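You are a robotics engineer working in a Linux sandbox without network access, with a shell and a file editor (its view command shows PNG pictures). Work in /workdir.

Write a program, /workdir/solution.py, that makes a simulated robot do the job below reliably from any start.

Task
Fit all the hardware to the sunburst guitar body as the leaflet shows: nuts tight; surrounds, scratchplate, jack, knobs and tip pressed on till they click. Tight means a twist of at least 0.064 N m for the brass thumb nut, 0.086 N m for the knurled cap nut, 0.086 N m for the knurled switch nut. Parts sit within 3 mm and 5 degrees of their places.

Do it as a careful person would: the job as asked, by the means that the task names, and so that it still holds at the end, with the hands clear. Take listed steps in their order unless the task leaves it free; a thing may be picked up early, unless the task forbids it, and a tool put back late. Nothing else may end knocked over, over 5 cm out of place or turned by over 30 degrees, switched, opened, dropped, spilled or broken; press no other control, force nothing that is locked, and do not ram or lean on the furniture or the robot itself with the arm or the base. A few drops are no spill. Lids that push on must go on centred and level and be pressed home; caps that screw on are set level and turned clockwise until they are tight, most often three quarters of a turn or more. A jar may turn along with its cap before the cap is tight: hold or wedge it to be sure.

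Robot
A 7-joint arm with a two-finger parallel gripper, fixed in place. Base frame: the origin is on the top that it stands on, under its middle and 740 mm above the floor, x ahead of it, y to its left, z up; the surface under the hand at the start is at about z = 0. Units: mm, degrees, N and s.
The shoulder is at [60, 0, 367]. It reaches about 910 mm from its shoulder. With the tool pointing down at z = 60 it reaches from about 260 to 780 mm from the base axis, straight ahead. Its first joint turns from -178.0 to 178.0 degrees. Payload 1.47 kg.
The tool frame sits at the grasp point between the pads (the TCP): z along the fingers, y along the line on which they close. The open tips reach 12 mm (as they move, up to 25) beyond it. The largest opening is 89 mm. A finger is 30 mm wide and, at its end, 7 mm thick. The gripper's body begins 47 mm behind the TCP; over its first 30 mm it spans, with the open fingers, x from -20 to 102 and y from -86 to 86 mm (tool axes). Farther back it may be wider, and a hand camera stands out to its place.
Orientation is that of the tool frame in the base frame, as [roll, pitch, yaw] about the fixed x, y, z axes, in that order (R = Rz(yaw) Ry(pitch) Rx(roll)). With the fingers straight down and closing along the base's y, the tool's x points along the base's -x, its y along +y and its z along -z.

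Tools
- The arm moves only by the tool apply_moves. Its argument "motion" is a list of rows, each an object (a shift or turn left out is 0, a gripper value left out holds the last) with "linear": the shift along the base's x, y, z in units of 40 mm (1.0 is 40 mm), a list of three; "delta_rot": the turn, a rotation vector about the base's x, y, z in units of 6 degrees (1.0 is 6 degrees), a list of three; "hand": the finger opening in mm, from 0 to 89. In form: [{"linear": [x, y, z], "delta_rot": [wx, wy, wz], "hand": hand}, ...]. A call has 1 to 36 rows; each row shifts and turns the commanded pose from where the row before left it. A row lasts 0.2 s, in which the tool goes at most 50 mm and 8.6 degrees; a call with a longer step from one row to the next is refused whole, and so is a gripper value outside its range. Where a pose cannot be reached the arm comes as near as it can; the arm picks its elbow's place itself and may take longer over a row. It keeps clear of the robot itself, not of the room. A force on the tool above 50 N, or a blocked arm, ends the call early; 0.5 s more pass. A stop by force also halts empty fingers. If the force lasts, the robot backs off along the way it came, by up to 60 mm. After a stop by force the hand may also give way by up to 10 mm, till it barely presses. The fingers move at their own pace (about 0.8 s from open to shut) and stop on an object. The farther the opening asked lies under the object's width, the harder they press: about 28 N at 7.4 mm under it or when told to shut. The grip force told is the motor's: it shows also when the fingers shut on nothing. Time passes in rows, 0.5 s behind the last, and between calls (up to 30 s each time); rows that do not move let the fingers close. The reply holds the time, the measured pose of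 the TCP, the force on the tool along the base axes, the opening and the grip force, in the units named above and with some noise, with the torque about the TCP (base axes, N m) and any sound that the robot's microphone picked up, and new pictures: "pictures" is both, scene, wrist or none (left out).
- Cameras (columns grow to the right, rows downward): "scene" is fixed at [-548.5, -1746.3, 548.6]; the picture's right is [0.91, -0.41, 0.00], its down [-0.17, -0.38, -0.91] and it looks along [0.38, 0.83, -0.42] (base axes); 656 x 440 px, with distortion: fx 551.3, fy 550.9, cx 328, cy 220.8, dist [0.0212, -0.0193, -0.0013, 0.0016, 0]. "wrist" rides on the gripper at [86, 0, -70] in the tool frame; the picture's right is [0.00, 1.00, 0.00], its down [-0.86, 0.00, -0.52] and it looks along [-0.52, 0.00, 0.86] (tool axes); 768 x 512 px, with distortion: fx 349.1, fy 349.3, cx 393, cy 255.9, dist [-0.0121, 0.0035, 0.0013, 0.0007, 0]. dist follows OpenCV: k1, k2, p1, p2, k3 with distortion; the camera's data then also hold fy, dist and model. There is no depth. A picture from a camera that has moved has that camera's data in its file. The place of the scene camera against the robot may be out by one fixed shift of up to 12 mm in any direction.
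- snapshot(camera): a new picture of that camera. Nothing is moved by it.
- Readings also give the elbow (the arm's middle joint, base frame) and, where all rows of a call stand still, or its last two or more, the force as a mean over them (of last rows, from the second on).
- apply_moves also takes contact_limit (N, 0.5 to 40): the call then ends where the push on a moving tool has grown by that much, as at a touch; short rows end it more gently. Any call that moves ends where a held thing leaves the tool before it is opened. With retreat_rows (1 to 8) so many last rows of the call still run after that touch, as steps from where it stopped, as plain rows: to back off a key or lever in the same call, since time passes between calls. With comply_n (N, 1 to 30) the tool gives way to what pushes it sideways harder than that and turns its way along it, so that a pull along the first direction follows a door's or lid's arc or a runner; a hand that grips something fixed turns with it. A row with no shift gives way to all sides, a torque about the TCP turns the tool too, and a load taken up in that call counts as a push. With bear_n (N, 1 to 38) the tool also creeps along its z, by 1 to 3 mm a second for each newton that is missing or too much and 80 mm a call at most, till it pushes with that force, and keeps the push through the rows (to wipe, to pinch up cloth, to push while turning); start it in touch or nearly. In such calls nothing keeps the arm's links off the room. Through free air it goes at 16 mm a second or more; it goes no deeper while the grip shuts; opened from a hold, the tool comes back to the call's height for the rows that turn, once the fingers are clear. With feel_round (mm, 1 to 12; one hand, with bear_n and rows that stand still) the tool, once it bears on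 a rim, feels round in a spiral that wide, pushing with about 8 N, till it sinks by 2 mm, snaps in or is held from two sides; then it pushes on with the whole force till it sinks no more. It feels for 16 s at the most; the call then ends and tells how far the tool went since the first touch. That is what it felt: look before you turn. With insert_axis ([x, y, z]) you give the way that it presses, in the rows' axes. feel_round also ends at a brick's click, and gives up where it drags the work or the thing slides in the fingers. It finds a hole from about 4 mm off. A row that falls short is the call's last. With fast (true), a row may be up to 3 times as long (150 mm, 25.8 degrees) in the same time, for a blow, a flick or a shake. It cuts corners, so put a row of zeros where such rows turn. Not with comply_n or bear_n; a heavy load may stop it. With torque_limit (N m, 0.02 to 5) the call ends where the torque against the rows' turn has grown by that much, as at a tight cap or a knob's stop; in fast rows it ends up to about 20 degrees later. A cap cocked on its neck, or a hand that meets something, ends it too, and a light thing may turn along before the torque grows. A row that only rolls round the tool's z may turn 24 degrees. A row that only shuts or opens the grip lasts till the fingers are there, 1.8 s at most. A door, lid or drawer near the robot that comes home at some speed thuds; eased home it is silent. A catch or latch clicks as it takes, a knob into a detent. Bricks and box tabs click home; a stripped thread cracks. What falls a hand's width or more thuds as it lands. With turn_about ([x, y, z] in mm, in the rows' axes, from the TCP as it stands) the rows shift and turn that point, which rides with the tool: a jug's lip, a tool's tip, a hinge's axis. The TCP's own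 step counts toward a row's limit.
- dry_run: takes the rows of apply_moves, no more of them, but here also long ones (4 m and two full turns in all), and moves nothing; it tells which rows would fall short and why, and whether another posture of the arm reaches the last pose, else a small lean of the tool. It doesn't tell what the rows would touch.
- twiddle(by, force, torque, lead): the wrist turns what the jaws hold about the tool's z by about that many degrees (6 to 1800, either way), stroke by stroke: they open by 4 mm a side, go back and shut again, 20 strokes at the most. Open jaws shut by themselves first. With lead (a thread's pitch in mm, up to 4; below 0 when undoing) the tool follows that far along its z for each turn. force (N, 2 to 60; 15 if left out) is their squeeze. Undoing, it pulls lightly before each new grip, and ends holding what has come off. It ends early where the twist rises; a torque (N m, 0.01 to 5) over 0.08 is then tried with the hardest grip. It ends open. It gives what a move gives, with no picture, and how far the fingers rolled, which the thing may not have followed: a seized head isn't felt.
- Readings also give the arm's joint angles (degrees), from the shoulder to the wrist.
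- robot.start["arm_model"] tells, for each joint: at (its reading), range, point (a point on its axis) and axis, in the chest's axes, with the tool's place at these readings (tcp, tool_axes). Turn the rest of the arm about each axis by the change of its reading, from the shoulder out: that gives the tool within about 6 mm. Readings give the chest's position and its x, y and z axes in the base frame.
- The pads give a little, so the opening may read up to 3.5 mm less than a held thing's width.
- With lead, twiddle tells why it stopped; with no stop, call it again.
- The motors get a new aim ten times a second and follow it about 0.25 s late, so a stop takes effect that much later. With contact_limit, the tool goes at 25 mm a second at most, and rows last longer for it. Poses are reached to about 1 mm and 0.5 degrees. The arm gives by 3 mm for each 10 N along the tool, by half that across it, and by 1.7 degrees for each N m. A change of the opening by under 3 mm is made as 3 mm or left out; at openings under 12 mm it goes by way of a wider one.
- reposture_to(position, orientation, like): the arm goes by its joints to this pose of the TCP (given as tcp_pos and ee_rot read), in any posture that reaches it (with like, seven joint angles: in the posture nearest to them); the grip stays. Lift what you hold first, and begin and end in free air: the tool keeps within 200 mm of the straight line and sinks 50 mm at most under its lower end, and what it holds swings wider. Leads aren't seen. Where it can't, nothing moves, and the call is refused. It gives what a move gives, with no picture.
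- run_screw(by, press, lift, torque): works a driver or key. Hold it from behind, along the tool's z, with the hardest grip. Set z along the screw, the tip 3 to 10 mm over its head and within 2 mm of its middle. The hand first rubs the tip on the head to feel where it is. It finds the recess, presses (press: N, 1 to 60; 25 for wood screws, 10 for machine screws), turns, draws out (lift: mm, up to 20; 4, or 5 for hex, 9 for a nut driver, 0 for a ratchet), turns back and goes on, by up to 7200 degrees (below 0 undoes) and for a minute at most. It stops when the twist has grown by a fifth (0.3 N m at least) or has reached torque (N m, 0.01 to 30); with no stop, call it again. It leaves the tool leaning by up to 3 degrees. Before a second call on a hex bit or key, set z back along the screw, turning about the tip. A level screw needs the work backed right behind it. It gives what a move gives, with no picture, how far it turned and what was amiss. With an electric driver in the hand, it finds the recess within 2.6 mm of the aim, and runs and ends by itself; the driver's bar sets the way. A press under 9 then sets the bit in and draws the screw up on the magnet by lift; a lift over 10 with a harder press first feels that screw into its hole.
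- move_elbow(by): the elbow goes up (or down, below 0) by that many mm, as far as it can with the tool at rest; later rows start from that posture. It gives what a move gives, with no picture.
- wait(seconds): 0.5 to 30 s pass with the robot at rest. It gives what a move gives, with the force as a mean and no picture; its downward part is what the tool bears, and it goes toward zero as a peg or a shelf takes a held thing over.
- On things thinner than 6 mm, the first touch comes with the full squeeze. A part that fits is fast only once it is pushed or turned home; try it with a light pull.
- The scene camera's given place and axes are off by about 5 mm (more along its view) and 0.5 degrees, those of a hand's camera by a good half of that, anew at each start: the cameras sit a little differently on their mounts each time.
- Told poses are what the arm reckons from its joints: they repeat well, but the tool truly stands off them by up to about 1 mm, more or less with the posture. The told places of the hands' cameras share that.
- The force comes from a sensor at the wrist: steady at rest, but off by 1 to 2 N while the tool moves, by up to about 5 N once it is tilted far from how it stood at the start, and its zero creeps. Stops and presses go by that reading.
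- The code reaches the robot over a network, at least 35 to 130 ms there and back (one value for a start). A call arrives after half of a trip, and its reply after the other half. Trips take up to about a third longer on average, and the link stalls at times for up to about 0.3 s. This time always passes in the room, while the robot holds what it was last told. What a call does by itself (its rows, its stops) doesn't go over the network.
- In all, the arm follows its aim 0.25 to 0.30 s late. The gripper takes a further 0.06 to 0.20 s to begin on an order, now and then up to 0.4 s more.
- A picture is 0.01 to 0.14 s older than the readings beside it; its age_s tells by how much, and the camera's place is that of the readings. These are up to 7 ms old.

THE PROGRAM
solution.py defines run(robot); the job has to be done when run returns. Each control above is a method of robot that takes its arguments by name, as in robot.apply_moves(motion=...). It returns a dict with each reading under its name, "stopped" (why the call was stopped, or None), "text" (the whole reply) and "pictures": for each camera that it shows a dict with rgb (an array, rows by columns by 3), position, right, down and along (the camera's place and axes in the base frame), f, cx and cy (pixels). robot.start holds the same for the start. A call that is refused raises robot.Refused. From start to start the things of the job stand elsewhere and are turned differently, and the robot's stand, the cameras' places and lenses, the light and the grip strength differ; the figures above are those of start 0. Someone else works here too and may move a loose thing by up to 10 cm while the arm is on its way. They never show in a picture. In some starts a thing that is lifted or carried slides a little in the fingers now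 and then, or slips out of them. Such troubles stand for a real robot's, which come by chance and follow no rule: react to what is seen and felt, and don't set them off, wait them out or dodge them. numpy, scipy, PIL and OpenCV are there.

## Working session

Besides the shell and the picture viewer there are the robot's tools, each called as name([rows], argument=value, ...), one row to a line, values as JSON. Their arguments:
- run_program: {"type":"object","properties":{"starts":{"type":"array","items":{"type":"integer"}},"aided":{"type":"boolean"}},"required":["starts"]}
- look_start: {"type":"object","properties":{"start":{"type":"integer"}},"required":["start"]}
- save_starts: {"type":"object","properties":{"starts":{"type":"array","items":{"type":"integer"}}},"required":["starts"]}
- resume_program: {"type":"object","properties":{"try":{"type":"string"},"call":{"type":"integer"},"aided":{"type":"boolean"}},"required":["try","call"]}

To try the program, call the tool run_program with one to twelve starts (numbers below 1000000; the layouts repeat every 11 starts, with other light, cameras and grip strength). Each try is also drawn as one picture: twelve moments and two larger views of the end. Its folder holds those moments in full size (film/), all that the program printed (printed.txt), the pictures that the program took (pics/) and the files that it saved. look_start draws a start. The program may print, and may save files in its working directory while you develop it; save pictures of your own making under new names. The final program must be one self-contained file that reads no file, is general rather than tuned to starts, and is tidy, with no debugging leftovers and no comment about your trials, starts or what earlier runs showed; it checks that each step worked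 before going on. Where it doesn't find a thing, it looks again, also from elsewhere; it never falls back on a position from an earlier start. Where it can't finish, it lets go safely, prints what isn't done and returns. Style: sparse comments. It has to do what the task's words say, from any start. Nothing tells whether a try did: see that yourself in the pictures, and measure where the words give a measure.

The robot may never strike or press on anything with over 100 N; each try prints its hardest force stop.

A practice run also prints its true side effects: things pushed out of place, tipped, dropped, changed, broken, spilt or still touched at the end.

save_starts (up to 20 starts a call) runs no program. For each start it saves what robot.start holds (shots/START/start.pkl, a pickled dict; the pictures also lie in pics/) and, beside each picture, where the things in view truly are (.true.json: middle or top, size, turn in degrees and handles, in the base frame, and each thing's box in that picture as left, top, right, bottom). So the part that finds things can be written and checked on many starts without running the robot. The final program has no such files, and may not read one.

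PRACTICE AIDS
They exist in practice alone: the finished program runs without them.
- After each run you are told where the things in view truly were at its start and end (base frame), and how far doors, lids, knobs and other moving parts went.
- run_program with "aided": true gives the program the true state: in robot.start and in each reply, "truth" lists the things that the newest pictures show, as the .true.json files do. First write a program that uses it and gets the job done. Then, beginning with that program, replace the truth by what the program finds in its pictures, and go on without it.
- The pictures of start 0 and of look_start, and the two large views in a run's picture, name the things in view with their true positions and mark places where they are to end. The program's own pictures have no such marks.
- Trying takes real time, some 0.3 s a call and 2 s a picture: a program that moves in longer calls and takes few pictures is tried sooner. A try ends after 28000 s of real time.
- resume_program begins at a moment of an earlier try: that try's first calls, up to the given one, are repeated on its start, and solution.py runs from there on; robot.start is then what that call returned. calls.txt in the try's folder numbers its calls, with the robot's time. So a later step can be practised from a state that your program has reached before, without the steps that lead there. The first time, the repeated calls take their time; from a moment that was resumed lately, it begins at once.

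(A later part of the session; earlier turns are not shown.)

```bash
cd /workdir; ls; ls runs | tail -5; sed '/Traceback/,$d' runs/026_start0/out.txt | cut -c1-220 | tail -120
```

```text
dev
pics
runs
shots
solution.py
src
start0
022_start0
023_start0
024_start0
025_start0
026_start0
resumed /workdir/runs/024_start0/ck.pkl 4
== cap nut
  inspect v2 cap nut [390.2 -89.1  15.9] t0 s0.56 [true-est [-0.3 -1.   0.1] t0]
  !! take t652 v3: the fingers missed the cap nut
  inspect v6 cap nut GONE
  look_about v10 [390.  -89.3  15.9] missing []
  inspect v13 cap nut [ 345.1 -126.4   15.9] t0 s0.53 [true-est [ 0.8 -0.7  0.1] t0]
  take cap nut lean 0>0 roll -18 bite 7.5 w17.6 miss [-0.2  0.  -0.5]
  aim v15 held [ 0.1  0.2 26.5] t0.2 s0.51 [true-est [ 0.2 -0.6 -0.6] t0] body [ 0.1 -0.1] 0.04 s0.49
  aim v16 held [ 0.1  0.2 26.5] t0.2 s0.52 [true-est [ 0.3 -0.2  0.1] t0] body [ 0.3 -0.1] 0.07 s0.51
  start_thread True
  insert off [ 0.1 -0.9  7.3] F[0.2 0.9 0.8] clicked False
  screw True off [-0.2 -0.6  0.6]
  gap v17 0.0 [true-est [ 0.5 -0.4  0.1] t0]
CK n=5 t=931.8 call=90
== cap nut
  inspect v20 cap nut [317.6 -74.4  22.9] t0 s0.55 [true-est [ 0.4 -0.7  0.1] t0]
  take cap nut lean 0>0 roll -0 bite 7.5 w17.6 miss [-0.9  0.   0. ]
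  aim v22 held [-0.4  0.4 27.1] t0.1 s0.55 [true-est [-0.7 -0.3  0.2] t0] body [-0.1  0.1] 0.27 s0.60
  aim v23 held [-0.5  0.3 27.1] t0.0 s0.56 [true-est [ 0.3 -0.4 -0. ] t0] body [-0.1  0.2] 0.23 s0.54
  start_thread True
  insert off [ 0.3 -0.6  7. ] F[-0.1 -0.5 -0.2] clicked False
  screw True off [ 0.2 -0.6  0.6]
  gap v24 0.4 [true-est [ 0.2 -1.5  0.1] t0]
CK n=6 t=1166.9 call=146
== black pickup
  inspect v27 black pickup [-260.5 -139.5   12.9] t0 s0.56 [true-est [ 0.4 -0.7  0.1] t0]
  take black pickup lean 0>0 roll -59 bite 7.5 w38.0 miss [0.4 0.  0.3]
  aim v29 held [ 0.1 -0.  41.1] t0.1 s0.46 [true-est [ 0.3 -0.1 -0.9] t0] body [-0.2 -0.4] 0.13 s0.60
  aim v30 held [ 0.7 -0.4 40.8] t0.2 s0.50 [true-est [ 0.9 -1.5 -0.7] t0] body [-0.8 -0.4] 0.13 s0.47
  insert off [-0.   0.5  1.3] F[-0.4  0.5  0.7] clicked False
  gap v31 0.5 [true-est [ 0.7 -0.3  0.1] t0]
CK n=7 t=1210.8 call=171
== nickel pickup
  inspect v34 nickel pickup [-314.5  -43.    12.7] t0 s0.44 [true-est [ 0.5 -1.1  0.3] t0]
  take nickel pickup lean 0>0 roll -72 bite 6.5 w38.0 miss [-0.  0.  0.]
  aim v36 held [ 0.1 -0.3 41.2] t0.1 s0.45 [true-est [ 0.1 -0.4 -0.1] t0] body [-0.6 -0.6] 0.29 s0.58
  aim v37 held [ 0.6 -0.5 40.7] t0.1 s0.48 [true-est [ 0.2  0.1 -0.8] t0] body [-1.1 -0.7] 0.38 s0.49
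  insert off [0.6 0.5 1. ] F[-0.4  0.8  1. ] clicked False
  gap v38 -0.6 [true-est [1.  0.3 0.3] t0]
CK n=8 t=1256.2 call=196
== surround
  inspect v41 surround [-397.9 -129.5    4. ] t0 s0.63 [true-est [ 0.7 -0.5  0. ] t0]
  take surround lean 0>0 roll 89 bite 6.0 w46.0 miss [-0.3  0.  -0.2]
  aim v43 held [ 0.9 -0.4 23.6] t0.2 s0.67 [true-est [ 0.2 -1.2 -1. ] t0] body [-0.6 -0.6] 0.07 s0.45
  aim v44 held [ 1.5 -0.5 23.6] t0.3 s0.70 [true-est [-0.1 -1.2 -1.2] t0] body [-0.7 -0.3] 0.12 s0.41
  insert off [-0.1  0.5  2.4] F[-0.1  0.5  0.8] clicked False
  push True F[0.4 0.2 0.2] tip h 0.4
  gap v45 0.0 [true-est [ 0.6 -0.   0. ] t0]
CK n=9 t=1301.7 call=221
== surround
  inspect v48 surround [-382.4  135.8    4. ] t0 s0.69 [true-est [ 0.6 -0.9  0. ] t0]
  take surround lean 0>0 roll 68 bite 6.0 w46.0 miss [-0.4  0.   0.7]
  aim v50 held [ 0.9 -0.3 24.9] t0.1 s0.61 [true-est [ 0.  -1.2 -1. ] t0] body [-0.9 -0.6] 0.23 s0.55
  aim v51 held [ 1.1 -0.5 24.6] t0.0 s0.68 [true-est [ 0.2 -1.  -1.1] t0] body [-1.3 -0.7] 0.42 s0.47
  insert off [0.7 0.3 1. ] F[ 0.7 -1.9  5.7] clicked True
  gap v52 -1.0 [true-est [ 1.2 -0.2  0. ] t0]
CK n=10 t=1341.4 call=245
== jack
  inspect v55 jack [360.4   1.8  21. ] t0 s0.42 [true-est [ 0.6 -0.9  0. ] t0]
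  take jack lean 0>0 roll 26 bite 6.2 w25.6 miss [-0.2  0.  -0.1]
  aim v57 held [-1.1  0.2 35.1] t0.2 s0.38  body [-0.2 -0. ] 0.15 s0.51
  aim v58 held [-0.8  0.1 35.4] t0.2 s0.38  body [-0.1  0.1] 0.12 s0.45
  insert off [ 0.3 -0.4  5.7] F[-1.6 -0.6  7.3] clicked False
  push True F[-1.2  0.5  2.2] tip h 9.2
  gap v59 0.9 
CK n=11 t=1407.9 call=277
== battery
  spot_guitar [-57.8  -2.3  45. ] -0.6
  !! drag t1436 v62: the guitar did not slide
  inspect v65 battery [362.5 191.4   8.5] t0 s0.44 [true-est [-1.2  0.5  0.5] t0]
  take battery lean 0>0 roll -71 bite 5.0 w26.0 miss [-0.4  0.  -0.3]
  aim v67 held [-0.3  0.2 35.8] t0.1 s0.50 [true-est [ 1.7 -0.7 -0. ] t0] body [-58.3  -2. ] -0.50 s0.47
  aim v68 held [-0.1  0.5 35.8] t0.1 s0.58 [true-est [ 1.7 -0.3 -0.2] t0] body [-58.1  -1.8] -0.42 s0.41
  aim v69 held [-0.   0.2 36.2] t0.4 s0.58 [true-est [ 1.4 -0.1  0.9] t0] body [-58.5  -2.2] -0.51 s0.49
  aim v70 held [-0.1  0.6 36. ] t0.2 s0.57 [true-est [ 1.5 -0.7  0.4] t0] body [-58.1  -1.6] -0.47 s0.43
  aim v71 held [ 0.   0.5 36.4] t0.4 s0.61 [true-est [ 1.4 -0.7  0.5] t1] body [-58.5  -2. ] -0.46 s0.48
  aim v72 held [-0.2  0.4 36.3] t0.2 s0.52 [true-est [ 1.3 -0.2  0.2] t1] body [-57.9  -2. ] -0.43 s0.40
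  !! insert t1508 v72: the battery does not go onto its seat
  lay [-190.2 -250.5    7.9] t0
  inspect v75 battery [-189.5 -250.4    8.5] t0 s0.48 [true-est [0.2 1.1 0.5] t0]
  take battery lean 0>0 roll -89 bite 5.0 w26.0 miss [ 0.3  0.  -0.2]
  aim v77 held [-0.6 -0.1 35.8] t0.4 s0.47 [true-est [1.4 0.1 0. ] t0] body [-58.3  -2. ] -0.42 s0.56
  aim v78 held [-0.8 -0.7 36.1] t0.1 s0.57 [true-est [ 2.4 -0.9 -0. ] t0] body [-58.3  -2. ] -0.47 s0.49
  !! leave t1566 v78: the battery is stuck
  look_about v82 [ 16.  -68.4   0. ] missing ['battery']
  take_stock 8 missing ['battery']
  look_about v113 [-58.3  -2.   45. ] missing []
  inspect v116 battery GONE
  look_about v120 [ 16.5 -71.2  38.1] missing []
  inspect v123 battery GONE
  take_stock 8 missing ['battery']
  look_about v142 [-58.3  -2.   45. ] missing []
  inspect v145 battery [ 22.  -67.6  37.5] t0 s0.28 [true-est [-4.  -3.1  9.5] t37]
  !! mount t1993 v145: the fingers have no room at the battery
  inspect v148 battery GONE
  look_about v152 [ 22.  -67.6  37.5] missing []
  inspect v155 battery GONE
  look_about v159 [ 16.1 -69.9  41.9] missing []
  inspect v162 battery GONE
  take_stock 8 missing ['battery']
  look_about v181 [-58.3  -2.   45. ] missing []
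  inspect v184 battery GONE
  look_about v188 [ 16.5 -71.   38.4] missing []
  inspect v191 battery GONE
  look_about v195 [ 16.3 -68.6  43.7] missing []
  inspect v198 battery GONE
  take_stock 8 missing ['battery']
  look_about v225 [-58.3  -2.   45. ] missing []
  inspect v228 battery GONE
  look_about v232 [ 16.5 -71.2  38. ] missing []
  inspect v235 battery GONE
  look_about v239 [ 16.4 -69.2  44.4] missing []
  inspect v242 battery GONE
  take_stock 8 missing ['battery']
  look_about v273 [-58.3  -2.   45. ] missing []
  !! mount t2908 v273: the battery is not to be seen
```

```bash
cd /workdir; wc -l src/*.py dev/*.py
```

```text
   241 src/a_geom.py
   149 src/b_vision.py
   128 src/c_models.py
    69 src/d_find.py
   216 src/d_search.py
   157 src/e_arm.py
   167 src/f_bench.py
   151 src/g_scout.py
   204 src/h_grips.py
   112 src/i_hand.py
   187 src/j_job.py
  1781 dev/_all.py
    39 dev/ba.py
    85 dev/base.py
     8 dev/build.py
    30 dev/cam.py
    64 dev/common.py
    48 dev/guitar_fit.py
   100 dev/hooks.py
    97 dev/lib.py
    20 dev/mktruth.py
    27 dev/t_plan.py
    18 dev/t_room.py
    12 dev/t_stock.py
    27 dev/t_why.py
     7 dev/truths.py
     8 dev/v1.py
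    13 dev/v2.py
    10 dev/v3.py
    24 dev/v4.py
    16 dev/v5.py
    10 dev/v6.py
    20 dev/v7.py
    16 dev/x1.py
    16 dev/x10.py
    12 dev/x2.py
    23 dev/x3.py
    16 dev/x4.py
     7 dev/x5.py
    39 dev/x6.py
    21 dev/x7.py
    11 dev/x8.py
    23 dev/x9.py
  4429 total
```

```bash
cd /workdir; cat src/a_geom.py src/b_vision.py src/c_models.py
```

```text
"""Fits the hardware to the sunburst guitar body, in the leaflet's order."""
import contextlib
import functools
import heapq
import itertools
import math
import re

import cv2
import numpy as np
from scipy import ndimage
from scipy.optimize import least_squares
from scipy.spatial import cKDTree
from scipy.spatial.transform import Rotation

X, Y, Z = np.eye(3)


class GiveUp(Exception):
    """The job can't be finished."""


class Setback(Exception):
    """One attempt at a step has failed."""


# ---------------------------------------------------------------- geometry

def vec(*values):
    return np.array(values, float)


def unit(v):
    return v / np.maximum(np.linalg.norm(v, axis=-1, keepdims=True), 1e-9)


def norm(v):
    return float(np.linalg.norm(v))


def turn(axis, degrees):
    return cv2.Rodrigues(unit(np.asarray(axis, float)) * math.radians(degrees))[0]


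def rotvec(R):
    return Rotation.from_matrix(R).as_rotvec(degrees=True)


def from_rotvec(degrees):
    return cv2.Rodrigues(np.radians(np.asarray(degrees, float)))[0]


def wrap(degrees, period=360):
    return (degrees + period / 2) % period - period / 2


def heading(v):
    return math.degrees(math.atan2(v[1], v[0]))


def angle(a, b):
    return math.degrees(math.atan2(norm(np.cross(a, b)), np.dot(a, b)))


def swing(a, b):
    """The least rotation that takes direction a to direction b."""
    axis = np.cross(a, b)
    if norm(axis) < 1e-9:
        axis = np.cross(a, X if abs(a[0]) < 0.9 else Y)
    return turn(axis, angle(a, b))


class Pose:
    def __init__(self, p=(0, 0, 0), R=np.eye(3)):
        self.p, self.R = np.array(p, float), np.array(R, float)

    def __matmul__(self, other):
        return Pose(self(other.p), self.R @ other.R)

    def __call__(self, points):
        return np.asarray(points, float) @ self.R.T + self.p

    def inv(self):
        return Pose(-self.p @ self.R, self.R.T)

    def local(self, points):
        return (np.asarray(points, float) - self.p) @ self.R

    def shifted(self, d):
        return Pose(self.p + d, self.R)

    def nudged(self, step):
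        return Pose(self.p + step[:3], from_rotvec(step[3:]) @ self.R)

    @property
    def axis(self):
        return self.R[:, 2]

    @property
    def yaw(self):
        return heading(self.R[:, 0])

    @property
    def tilt(self):
        return angle(self.axis, Z)


def flat(x, y, z, yaw=0.):
    return Pose((x, y, z), turn(Z, yaw))


# ---------------------------------------------------------------- solid models

def circle(r, x=0., y=0.):
    a = np.linspace(0, 2 * math.pi, 48, endpoint=False)
    return np.c_[x + r * np.cos(a), y + r * np.sin(a)]


def box(dx, dy, x=0., y=0., r=0.):
    corners = np.array([[1, 1], [-1, 1], [-1, -1], [1, -1]]) * [dx / 2 - r, dy / 2 - r] + [x, y]
    if not r:
        return corners
    a = np.radians(np.arange(4)[:, None] * 90 + np.linspace(0, 90, 7))
    return (corners[:, None] + r * np.stack([np.cos(a), np.sin(a)], -1)).reshape(-1, 2)


def resample(outline, spacing):
    """Evenly spread points and tangents along a closed outline."""
    side = np.roll(outline, -1, 0) - outline
    length = np.linalg.norm(side, axis=1)
    ends = np.cumsum(length)
    count = max(8, round(ends[-1] / spacing))
    s = (np.arange(count) + 0.5) * ends[-1] / count
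    i = np.searchsorted(ends, s)
    return outline[i] + side[i] * (1 - (ends[i] - s) / length[i])[:, None], unit(side[i])


def within(points, outline):
    contour = outline.astype(np.float32)
    return np.array([cv2.pointPolygonTest(contour, (p[0], p[1]), False) > 0 for p in points], bool)


def inside(outline, spacing):
    """A grid of points within an outline."""
    low, high = outline.min(0), outline.max(0)
    grid = np.stack(np.meshgrid(*[np.arange(a + spacing / 2, b, spacing) for a, b in zip(low, high)]), -1).reshape(-1, 2)
    return grid[within(grid, outline)]


def level(points, z):
    return np.c_[points, np.full(len(points), float(z))]


def prism(z0, z1, outline, spacing):
    """Points on the top and the walls of a prism."""
    rim = resample(outline, spacing)[0]
    walls = [level(rim, z) for z in np.linspace(z0, z1, 2 + int((z1 - z0) / spacing / 2))]
    return np.vstack(walls + [level(inside(outline, spacing), z1)])


class Shape:
    """Stacked prisms (z0, z1, outline) less hollows, with lines drawn on it (z, outline) and a cone (z0, z1, r0, r1)."""
    CELL = 0.5
    MARCH = vec(1.2, 2, 3, 4, 5.5, 7, 9, 12, 15, 19, 24, 30)

    def __init__(self, solids, hollows=(), lines=(), cone=None, spacing=2.):
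        self.spacing, solids = spacing, list(solids)
        rims = [(z, outline) for z0, z1, outline in solids + list(hollows) for z in (z0, z1)] + list(lines)
        self.walls = []
        for z0, z1, outline in solids + list(hollows):
            side = unit(np.roll(outline, -1, 0) - outline)
            count = round((z1 - z0) / spacing)
            self.walls.append(([level(outline, z0 + (k + 0.5) * (z1 - z0) / count) for k in range(count)],
                               level(side[:, ::-1] * [1, -1], 0), (side * np.roll(side, 1, 0)).sum(1) < 0.7, level(0 * side, 1)))
        if cone:
            z0, z1, r0, r1 = cone
            rims.append((z1, circle(r1)))
            steps = np.linspace((z0, r0), (z1, r1), 1 + round(2 * (z1 - z0)))
            solids += [(a[0], b[0], circle((a[1] + b[1]) / 2)) for a, b in zip(steps, steps[1:])]
            self.walls.append(([level(circle(r), z) for z, r in steps[1::2]], level(circle(z1 - z0), r0 - r1),
                               np.zeros(48, bool), unit(level(circle(r1 - r0), z1 - z0))))
        traced = [(z, *resample(outline, spacing)) for z, outline in rims]
        self.points = np.vstack([level(points, z) for z, points, _ in traced])
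        self.tangents = np.vstack([level(tangents, 0) for _, _, tangents in traced])
        self.low, self.high = self.points.min(0), self.points.max(0)
        self.centre = (self.low + self.high) / 2
        self.radius = float(np.linalg.norm(self.points - self.centre, axis=1).max())
        self.origin = self.low - 2 * self.CELL
        size = np.ceil((self.high - self.origin) / self.CELL).astype(int) + 3
        self.cells = np.zeros(size[::-1], bool)
        heights = self.origin[2] + np.arange(size[2]) * self.CELL
        for value, group in ((True, solids), (False, hollows)):
            for z0, z1, outline in group:
                mask = np.zeros(size[[1, 0]], np.uint8)
                cv2.fillPoly(mask, [np.round((outline - self.origin[:2]) / self.CELL * 16).astype(np.int32)], 1, shift=4)
                layers = (heights > z0 - 0.26) & (heights < z1 + 0.26)
                self.cells[layers] = np.where(mask > 0, value, self.cells[layers])
        self.core = ndimage.binary_erosion(self.cells, np.ones((3, 3, 3)))
        self.skin = np.vstack([prism(z0, z1, outline, 2.) for z0, z1, outline in solids if z1 - z0 > 1] + [self.points])
        self.bulk, self.flesh = self.some(self.core), self.some(self.cells & ~self.core)

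    def some(self, cells):
        points = np.argwhere(cells)[:, ::-1] * self.CELL + self.origin
        return np.random.default_rng(0).permutation(points)[:300]

    def index(self, points):
        i = np.clip(np.round((points - self.origin) / self.CELL).astype(int), 0, np.array(self.core.shape[::-1]) - 1)
        return i[..., 2], i[..., 1], i[..., 0]

    def holds(self, points):
        return self.core[self.index(points)]

    def covers(self, points):
        return self.cells[self.index(points)]

    def edges(self, eye):
        """Points and tangents of the edges seen from eye, all in the shape's own frame."""
        points, tangents = [self.points], [self.tangents]
        for rings, normals, sharp, slopes in self.walls:
            for ring in rings:
                front = ((eye - ring) * normals).sum(1) > 0
                turning = sharp | (front != np.roll(front, 1))
                points.append(ring[turning])
                tangents.append(slopes[turning])
        points, tangents = np.vstack(points), np.vstack(tangents)
        way = unit(eye - points)
        seen = ~self.holds(points[:, None] + way[:, None] * self.MARCH[:, None]).any(1)
        seen &= np.abs((way * tangents).sum(1)) < 0.97
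        return points[seen], tangents[seen]


class Group:
    """Shapes with their poses, to be fitted as one; what lies below their common floor is hidden."""

    def __init__(self, members):
        self.members = members

    def edges(self, eye):
        found = [(pose, *shape.edges(pose.local(eye))) for shape, pose in self.members]
        points, ways = np.vstack([pose(points) for pose, points, _ in found]), np.vstack([ways @ pose.R.T for pose, _, ways in found])
        return points[points[:, 2] > -0.1], ways[points[:, 2] > -0.1]


# ---------------------------------------------------------------- pictures

SHOULDER = vec(60, 0, 367)
MAST = vec(-102, 168)
STAND_BLOCKS = [prism(70, 102, box(275, 345, 2.5, 42.5), 5), prism(0, 70, circle(120), 8),
                prism(102, 460, circle(72, 60, 0), 15), prism(102, 600, circle(32, *MAST), 15)]


def reach(width):
    """How far the fingertips stand beyond the TCP at this opening."""
    return math.sqrt(55 ** 2 - (width / 2 - 8.9) ** 2) - 30


def finger_blocks(width):
    """Corner points of the pad, knuckle and link of either finger, in the tool frame."""
    tip, y = reach(width), width / 2
    pad = list(itertools.product((-15.5, 15.5), (y - 0.3, y + 7.3), (tip + 0.3, tip - 50)))
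    knuckle = list(itertools.product((-15.5, 15.5), (y, y + 13), (tip - 18, tip - 60)))
    link = list(itertools.product((-19, 19), (y + 3, y + 21), (tip - 42, tip - 60)))
    link += list(itertools.product((-19, 19), (15, y + 48), (-62, -70)))
    return [vec(*block) * [1, side, 1] for block in (pad, knuckle, link) for side in (1, -1)]


class View:
    """One picture of the wrist camera. The mount is its correction: three shifts and three turns."""
    NOMINAL = Pose((86, 0, -70), vec((0, -0.8557, -0.5175), (1, 0, 0), (0, -0.5175, 0.8557)))

    def __init__(self, picture, width, mount):
        self.rgb, self.width = picture['rgb'], width
        self.size = vec(*self.rgb.shape[1::-1])
        self.focal = vec(picture['f'], picture.get('fy', picture['f']))
        self.middle = vec(picture['cx'], picture['cy'])
        self.lens = np.array(picture.get('dist', np.zeros(5)), float)
        u, _, v = np.linalg.svd(vec(picture['right'], picture['down'], picture['along']).T)
        self.told = Pose(picture['position'], u @ v)
        self.tool = self.told @ self.NOMINAL.inv()
        self.image = cv2.GaussianBlur(np.sqrt(self.rgb.astype(np.float32) + 8) * 16, (0, 0), 0.8)
        self.grey = float(np.median(self.rgb[::4, ::4, 1])) + 5
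        self.calibrate(mount)

    def calibrate(self, mount, mask=True):
        self.pose = self.told @ Pose(mount[:3], from_rotvec(mount[3:]))
        if mask:
            hidden = np.zeros(self.rgb.shape[:2], np.uint8)
            for block in [self.tool(block) for block in finger_blocks(self.width)] + STAND_BLOCKS:
                block = block[self.pose.local(block)[:, 2] > 20]
                if len(block) > 2:
                    cv2.fillConvexPoly(hidden, cv2.convexHull(self.project(block).astype(np.int32)), 1)
            hidden[-14:] = hidden[:2] = hidden[:, :2] = hidden[:, -2:] = 1
            self.margin = cv2.distanceTransform(1 - hidden, cv2.DIST_L2, 3)

    def project(self, points):
        q = self.pose.local(points)
        depth = np.maximum(q[..., 2], 1.)
        x, y = q[..., 0] / depth, q[..., 1] / depth
        k1, k2, p1, p2, k3 = self.lens
        r2 = np.minimum(x * x + y * y, 4)
        gain = 1 + r2 * (k1 + r2 * (k2 + r2 * k3))
        return np.stack([x * gain + 2 * p1 * x * y + p2 * (r2 + 2 * x * x),
                         y * gain + p1 * (r2 + 2 * y * y) + 2 * p2 * x * y], -1) * self.focal + self.middle

    def clearance(self, pixels):
        """Distance in pixels from the fingers and from the picture's border."""
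        i = np.clip(pixels + 0.5, 0, self.size - 1).astype(int)
        return self.margin[i[..., 1], i[..., 0]]

    def scale(self, point):
        """Pixels per millimetre at that point."""
        return self.focal[0] / max(self.pose.local(point)[2], 1.)

    def sample(self, pixels, image=None):
        pixels = pixels.astype(np.float32)
        return cv2.remap(self.image if image is None else image, pixels[..., 0], pixels[..., 1],
                         cv2.INTER_LINEAR, borderMode=cv2.BORDER_REPLICATE)

    def outline(self, shape, pose, others=()):
        """The shape's visible edge points in space and in the picture, with their normals there."""
        points, tangents = shape.edges(pose.local(self.pose.p))
        points, tangents = pose(points), tangents @ pose.R.T
        pixels = self.project(points)
        seen = self.clearance(pixels) > 2
        way = unit(self.pose.p - points)
        for other, at in others:
            offset = at(other.centre) - points
            along = (offset * way).sum(1)
            near = seen & (np.linalg.norm(offset - along[:, None] * way, axis=1) < other.radius)
            if near.any():
                steps = np.maximum(along[near, None] + np.linspace(-1, 1, 40) * other.radius, 1.)
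                seen[near] = ~other.holds(at.local(points[near, None] + way[near, None] * steps[..., None])).any(1)
        points, tangents, pixels = points[seen], tangents[seen], pixels[seen]
        run = (self.project(points + 0.1 * tangents) - pixels) * 10
        weights = np.minimum(np.linalg.norm(run, axis=1) / self.scale(pose.p), 1)
        return points, pixels, unit(run)[:, ::-1] * [1, -1], weights

    def match(self, pixels, normals, span):
        """For each point, the offset along its normal to the likeliest edge, and that edge's worth (0 to 1)."""
        steps = np.arange(-math.ceil(span) - 2, math.ceil(span) + 2.1, 0.5)
        line = pixels[:, None] + normals[:, None] * steps[:, None]
        side = normals[:, None, ::-1] * [1, -1]
        left, mid, right = self.sample(line - side), self.sample(line), self.sample(line + side)
        profile = (left + mid + right) / 3
        across = np.linalg.norm(profile[:, 3:] - profile[:, :-3], axis=2) / 1.5
        along = np.linalg.norm(right - left, axis=2) / 2
        along = (along[:, 1:-2] + along[:, 2:-1]) / 2
        steps = steps[1:-2] + 0.25
        before, here, after = across[:, :-2], across[:, 1:-1], across[:, 2:]
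        worth = here ** 2 / (here ** 2 + 3 * along[:, 1:-1] ** 2 + 4 ** 2)
        worth *= (here >= before) & (here > after) & (self.clearance(line[:, 2:-3]) > 1)
        offsets = steps[1:-1] + 0.25 * (after - before) / np.maximum(2 * here - before - after, 1e-3)
        offsets = np.where(worth > 0, offsets, 0)
        best = np.argmax(worth * (1 + here / 40) ** 0.5 * np.exp(-0.5 * (offsets / (0.6 * span)) ** 2), 1)
        rows = np.arange(len(best))
        return offsets[rows, best], worth[rows, best]


PLANAR = np.eye(6)[[0, 1, 5]]


def fit(shape, pose, views, spans=(6, 4, 3, 2, 2), free=np.eye(6), others=(), stiffness=(0.05,) * 6):
    """Moves a shape till its edges lie on those in the pictures; returns the pose and the share of edges found."""
    start, score = pose, 0.
    for span in spans:
        rows, errors, weights, total = [], [], [], 1e-6
        for view in views:
            points, pixels, normals, weight = view.outline(shape, pose, others)
            if len(points) < 4:
                continue
            offsets, worth = view.match(pixels, normals, span)
            q = view.pose.local(points)
            slope = np.c_[normals, -(normals * q[:, :2]).sum(1) / q[:, 2]] * view.focal[0] / q[:, 2:]
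            slope = slope @ view.pose.R.T
            rows.append(np.c_[slope, np.radians(np.cross(points - pose.p, slope))])
            errors.append(offsets)
            weights.append(weight * worth)
            total += weight.sum()
        if not rows:
            return pose, 0.
        rows, errors, weights = np.vstack(rows) @ free.T, np.concatenate(errors), np.concatenate(weights)
        gone = free @ np.r_[pose.p - start.p, rotvec(pose.R @ start.R.T)]
        spring = np.abs(free) @ np.asarray(stiffness, float)
        step = np.zeros(len(free))
        for _ in range(4):
            w = weights / (1 + ((errors - rows @ step) / (0.3 * span)) ** 2)
            step = np.linalg.solve(rows.T @ (rows * w[:, None]) + np.diag(spring + 0.3), rows.T @ (w * errors) - spring * gone)
        score = float((weights * np.exp(-0.5 * ((errors - rows @ step) / 0.8) ** 2)).sum() / total)
        pose = pose.nudged(step @ free)
    return pose, score


# ---------------------------------------------------------------- the guitar body
# Its frame: the origin lies on the top face amid the bridge pickup's cavity, x points to the neck.

TOP = 45.
BODY = vec((-191, 0), (-178, 70), (-157, 107), (-130, 130), (-97, 144), (-56, 145), (-23, 134), (11, 114), (38, 100),
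           (61, 96), (95, 104), (128, 113), (155, 115), (186, 110), (204, 99), (208, 83), (202, 70), (179, 50),
           (173, 36), (179, 26), (179, -27), (159, -31), (145, -44), (155, -56), (176, -68), (179, -78), (169, -95),
           (145, -107), (125, -109), (91, -102), (54, -94), (28, -100), (-6, -120), (-43, -139), (-80, -145),
           (-117, -137), (-151, -115), (-174, -81), (-188, -41))[::-1]
PICKUPS, BATTERY, JACK, SWITCH = ((0, 0), (90, 0)), (78, -69), (-158, -52), (148, 78)
POSTS, STUDS = ((-44, 37), (-44, -37)), ((-90, 41), (-90, -41))
VOLUMES, TONES = ((-88, -80), (-38, -88)), ((-122, -112), (-68, -122))
PLATE_HOLES = ((34, -60), (128, -58), (118, -90))
CAVITIES = [box(39.1, 71.1, *xy) for xy in PICKUPS] + [box(50.1, 28.3, *BATTERY)]
HOLES = [circle(6.45, *JACK)] + [circle(2.35, *xy) for xy in PLATE_HOLES]
OPENINGS = Shape([], lines=[(0, outline) for outline in CAVITIES + HOLES])
POST = Shape([(0, 3, circle(5.5)), (3, 22, circle(2))], cone=(22, 24, 2, 1.2), spacing=1)
STUD = Shape([(0, 3, circle(7)), (3, 21, circle(4))], cone=(21, 24, 4, 2.8), spacing=1)
SHAFT = Shape([(3, 13.5, circle(3))], cone=(13.5, 15.4, 3, 2), spacing=1)
TOGGLE = Shape([(0, 9, circle(6)), (9, 11, circle(5)), (11, 24, circle(1.7))], spacing=1)
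FIXTURES = [(shape, flat(*xy, 0)) for shape, places in ((POST, POSTS), (STUD, STUDS), (SHAFT, VOLUMES + TONES), (TOGGLE, [SWITCH]))
            for xy in places]
FIXTURES += [(Shape([], lines=[(0, outline - outline.mean(0))]), flat(*outline.mean(0), 0)) for outline in CAVITIES + HOLES]


# ---------------------------------------------------------------- the hardware
# Each part's frame has its origin amid the underside and z up, as the part sits on the guitar.

def dots(z, r, places):
    return [(z, circle(r, *xy)) for xy in places]


POLES = list(itertools.product((-9.5, 9.5), np.arange(-2.5, 3) * 10.1))
PLATE_CENTRE = vec(80, -74)
PLATE_PEGS = vec(*PLATE_HOLES) - PLATE_CENTRE
PLATE_OUTLINE = vec((-55.6, 23.4), (-54.2, 4.5), (-52.3, 1.4), (-30, -13.7), (25, -23), (46.5, -24.8), (49.7, -23.5),
                    (51.8, -20.4), (58, 3.7), (56.4, 22.7), (54, 25), (-54, 25))
THUMB_NUT = Shape([(0, 5.8, circle(9.7))], [(0, 5.8, circle(2.4))], spacing=1.2)
CAP_NUT = Shape([(0, 9.8, circle(8.9))], [(0, 9, circle(4.4))], cone=(9.8, 11.8, 8.9, 7.6), spacing=1.2)
SWITCH_NUT = Shape([(0, 7.6, circle(9.6))], [(0, 7.6, circle(6.4))], spacing=1.2)
WASHER = Shape([(0, 2.4, circle(15.8))], [(0, 2.4, circle(6.6))], spacing=1.5)
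KNOB = Shape([(0, 14.2, circle(12.3))], [(0, 11, circle(3.4))], dots(15, 7, [(0, 0)]), spacing=1.5)
TIP = Shape([(0, 14, circle(5.8))], [(0, 11, circle(2))], cone=(14, 17, 5.8, 3.6), spacing=1)
JACK_CUP = Shape([(0, 14.5, circle(6)), (14.5, 16.7, circle(12.7)), (16.7, 20, circle(6.2)), (20, 22, circle(4.5))],
                 [(10, 22, circle(2.9))], spacing=1.2)
BRIDGE = Shape([(0, 10.5, box(12.6, 89.6, r=5))], [(0, 10.5, circle(2.1, 0, y)) for y in (-37, 37)], [(10.5, box(8, 63))])
TAILPIECE = Shape([(0, 13, box(18, 102, r=7))], [(0, 13, circle(4.3, 0, y)) for y in (-41, 41)])
NICKEL_PICKUP = Shape([(0, 24.6, box(37.2, 69.2))], lines=dots(25.4, 2.6, POLES))
BLACK_PICKUP = Shape([(0, 1.5, box(38, 70))] + [(1.5, 25.3, box(18.6, 70, x, r=9.2)) for x in (-9.5, 9.5)],
                     lines=dots(25.8, 2.6, POLES))
SURROUND = Shape([(0, 8, box(46, 90, r=3))], [(0, 8, box(39, 71))], dots(8, 2, [(0, -40.5), (0, 40.5)]))
BATTERY_BLOCK = Shape([(0, 17, box(45, 26, -1.5))], lines=[(17, box(12.5, 26, 14.75))])
SCRATCHPLATE = Shape([(0, 10, circle(2, *xy)) for xy in PLATE_PEGS] + [(10, 12.5, PLATE_OUTLINE)], lines=dots(12.7, 2.5, PLATE_PEGS))

PEGS = zip(itertools.product((-52, 0, 52), (78, 26, -26, -78)), (5, 8.6, 6.5, 6, 0, 6, 6, 5, 6, 8.6, 6.5, 5),
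           (1.4, 5.5, 3.5, 2.6, 0, 2.6, 2.6, 1.6, 2.6, 5.5, 3.5, 1.6))
TRAY = Shape([(0, 10, box(153, 204.5)), (10, 24, circle(9.5, 0, 78))]
             + [solid for xy, collar, pin in PEGS if pin for solid in ((10, 17, circle(collar, *xy)), (17, 21, circle(pin, *xy)))],
             [(10, 24, circle(7, 0, 78))])


class Band:
    """Where the pads can hold a part: an upright line from z0 to z1, amid faces that lie across the heading."""

    def __init__(self, width, z0, z1, across=None, at=(0, 0), slide=0):
        self.width, self.line = width, level(np.tile(at, (20, 1)), 0) + Z * np.linspace(z0, z1, 20)[:, None]
        self.sides = range(0, 360, 15) if across is None else (across - 90, across + 90)
        self.slide = slide


class Kind:
    """A sort of part. It looks the same after a turn by period (0: round), and may lie at these tilts.

    In a plain grip the fingertips reach down to a height between the two given as tips.
    The tints bound the shares of the colour cues.
    """

    def __init__(self, name, shape, count, band, tips, tints, period=0, tilts=(0,)):
        self.name, self.shape, self.count, self.band, self.tips = name, shape, count, band, tips
        self.tints, self.period, self.tilts = tints, period, tilts
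        foot = shape.points[shape.points[:, 2] == 0]
        self.topple = math.degrees(math.atan2(np.abs(foot[:, :2]).max(0).min(), shape.bulk[:, 2].mean()))


PALE = dict(warm=(0, 0.2), dark=(0, 0.3), blue=(0, 0.2))
BLACK = dict(warm=(0, 0.15), dark=(0.35, 1))
GOLD = dict(warm=(0.35, 1), red=(0, 0.3))
KINDS = {kind.name: kind for kind in (
    Kind('thumb nut', THUMB_NUT, 2, Band(19.5, 0.3, 5.5), (0, 3), GOLD, tilts=(0, 22)),
    Kind('tailpiece', TAILPIECE, 1, Band(18, 1, 12, 0, slide=24), (2, 8), PALE, 180),
    Kind('bridge', BRIDGE, 1, Band(13, 1, 10, 0, slide=24), (1.5, 6), dict(dark=(0, 0.4), blue=(0, 0.2)), 180),
    Kind('cap nut', CAP_NUT, 2, Band(17.8, 0.5, 9.5), (2, 6), PALE, tilts=(0, 22, 90, 180)),
    Kind('black pickup', BLACK_PICKUP, 1, Band(38, 2, 25, 0, slide=12), (17.5, 20), BLACK, 180),
    Kind('nickel pickup', NICKEL_PICKUP, 1, Band(38, 2, 24, 0, slide=12), (17.5, 20), PALE, 180),
    Kind('surround', SURROUND, 2, Band(46, 0.5, 7.5, 0, slide=20), (1.5, 4), PALE, 180),
    Kind('jack', JACK_CUP, 1, Band(25.4, 14.5, 16.7), (10.5, 12.5), PALE, tilts=(0, 22, 70)),
    Kind('battery', BATTERY_BLOCK, 1, Band(26, 1, 16, 90, slide=8), (11, 13), dict(blue=(0.2, 1)), 360),
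    Kind('scratchplate', SCRATCHPLATE, 1, Band(40.4, 10, 12.5, 90, (-35, 4.8), 3), (7, 9), PALE, 360),
    Kind('washer', WASHER, 1, Band(31.6, 0.2, 2.4), (-1.5, 1), BLACK, tilts=(0, 22)),
    Kind('switch nut', SWITCH_NUT, 1, Band(19.3, 0.3, 7.4), (1.5, 4.5), PALE, tilts=(0, 22)),
    Kind('gold knob', KNOB, 2, Band(24.6, 0.5, 14), (4, 9), GOLD, tilts=(0, 22, 90, 180)),
    Kind('black knob', KNOB, 2, Band(24.6, 0.5, 14), (4, 9), BLACK, tilts=(0, 22, 90, 180)),
    Kind('tip', TIP, 1, Band(11.6, 0.5, 14), (5, 9), dict(warm=(0.4, 1), red=(0.4, 1)), tilts=(0, 90, 180)))}


class Seat:
    """A part's place on the guitar. It meets its seat at the height entry, and is carried down to the height drop."""

    def __init__(self, name, xy, z, entry, drop=0., thread=None, click=False):
        self.kind, self.place, self.entry, self.drop = KINDS[name], flat(*xy, z), entry, drop
        self.thread, self.click = thread, click
        top = self.kind.shape.high[2]
        self.press = (self.place([13, 5, top]), 0) if name == 'scratchplate' else (self.place([0, 0, top]), 41 * (name == 'surround'))


SEATS = ([Seat('thumb nut', xy, 3, 21, 4, thread=(0.7, 0.1)) for xy in POSTS]
         + [Seat('tailpiece', (-90, 0), 3, 21), Seat('bridge', (-44, 0), 9, 15)]
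         + [Seat('cap nut', xy, 16, 8, 6, thread=(1, 0.125)) for xy in STUDS]
         + [Seat('black pickup', PICKUPS[0], -16, 16), Seat('nickel pickup', PICKUPS[1], -16, 16)]
         + [Seat('surround', xy, 0, 10, click=True) for xy in PICKUPS]
         + [Seat('jack', JACK, -14.5, 14.5, 6, click=True), Seat('battery', BATTERY, -17, 17, 7.5),
            Seat('scratchplate', PLATE_CENTRE, -10, 10, 4.5, click=True),
            Seat('washer', SWITCH, 0, 11, 3), Seat('switch nut', SWITCH, 2.4, 8.6, 5, thread=(1, 0.125))]
         + [Seat('gold knob', xy, 4, 11.5, click=True) for xy in VOLUMES]
         + [Seat('black knob', xy, 4, 11.5, click=True) for xy in TONES]
         + [Seat('tip', SWITCH, 13, 11, click=True)])
```

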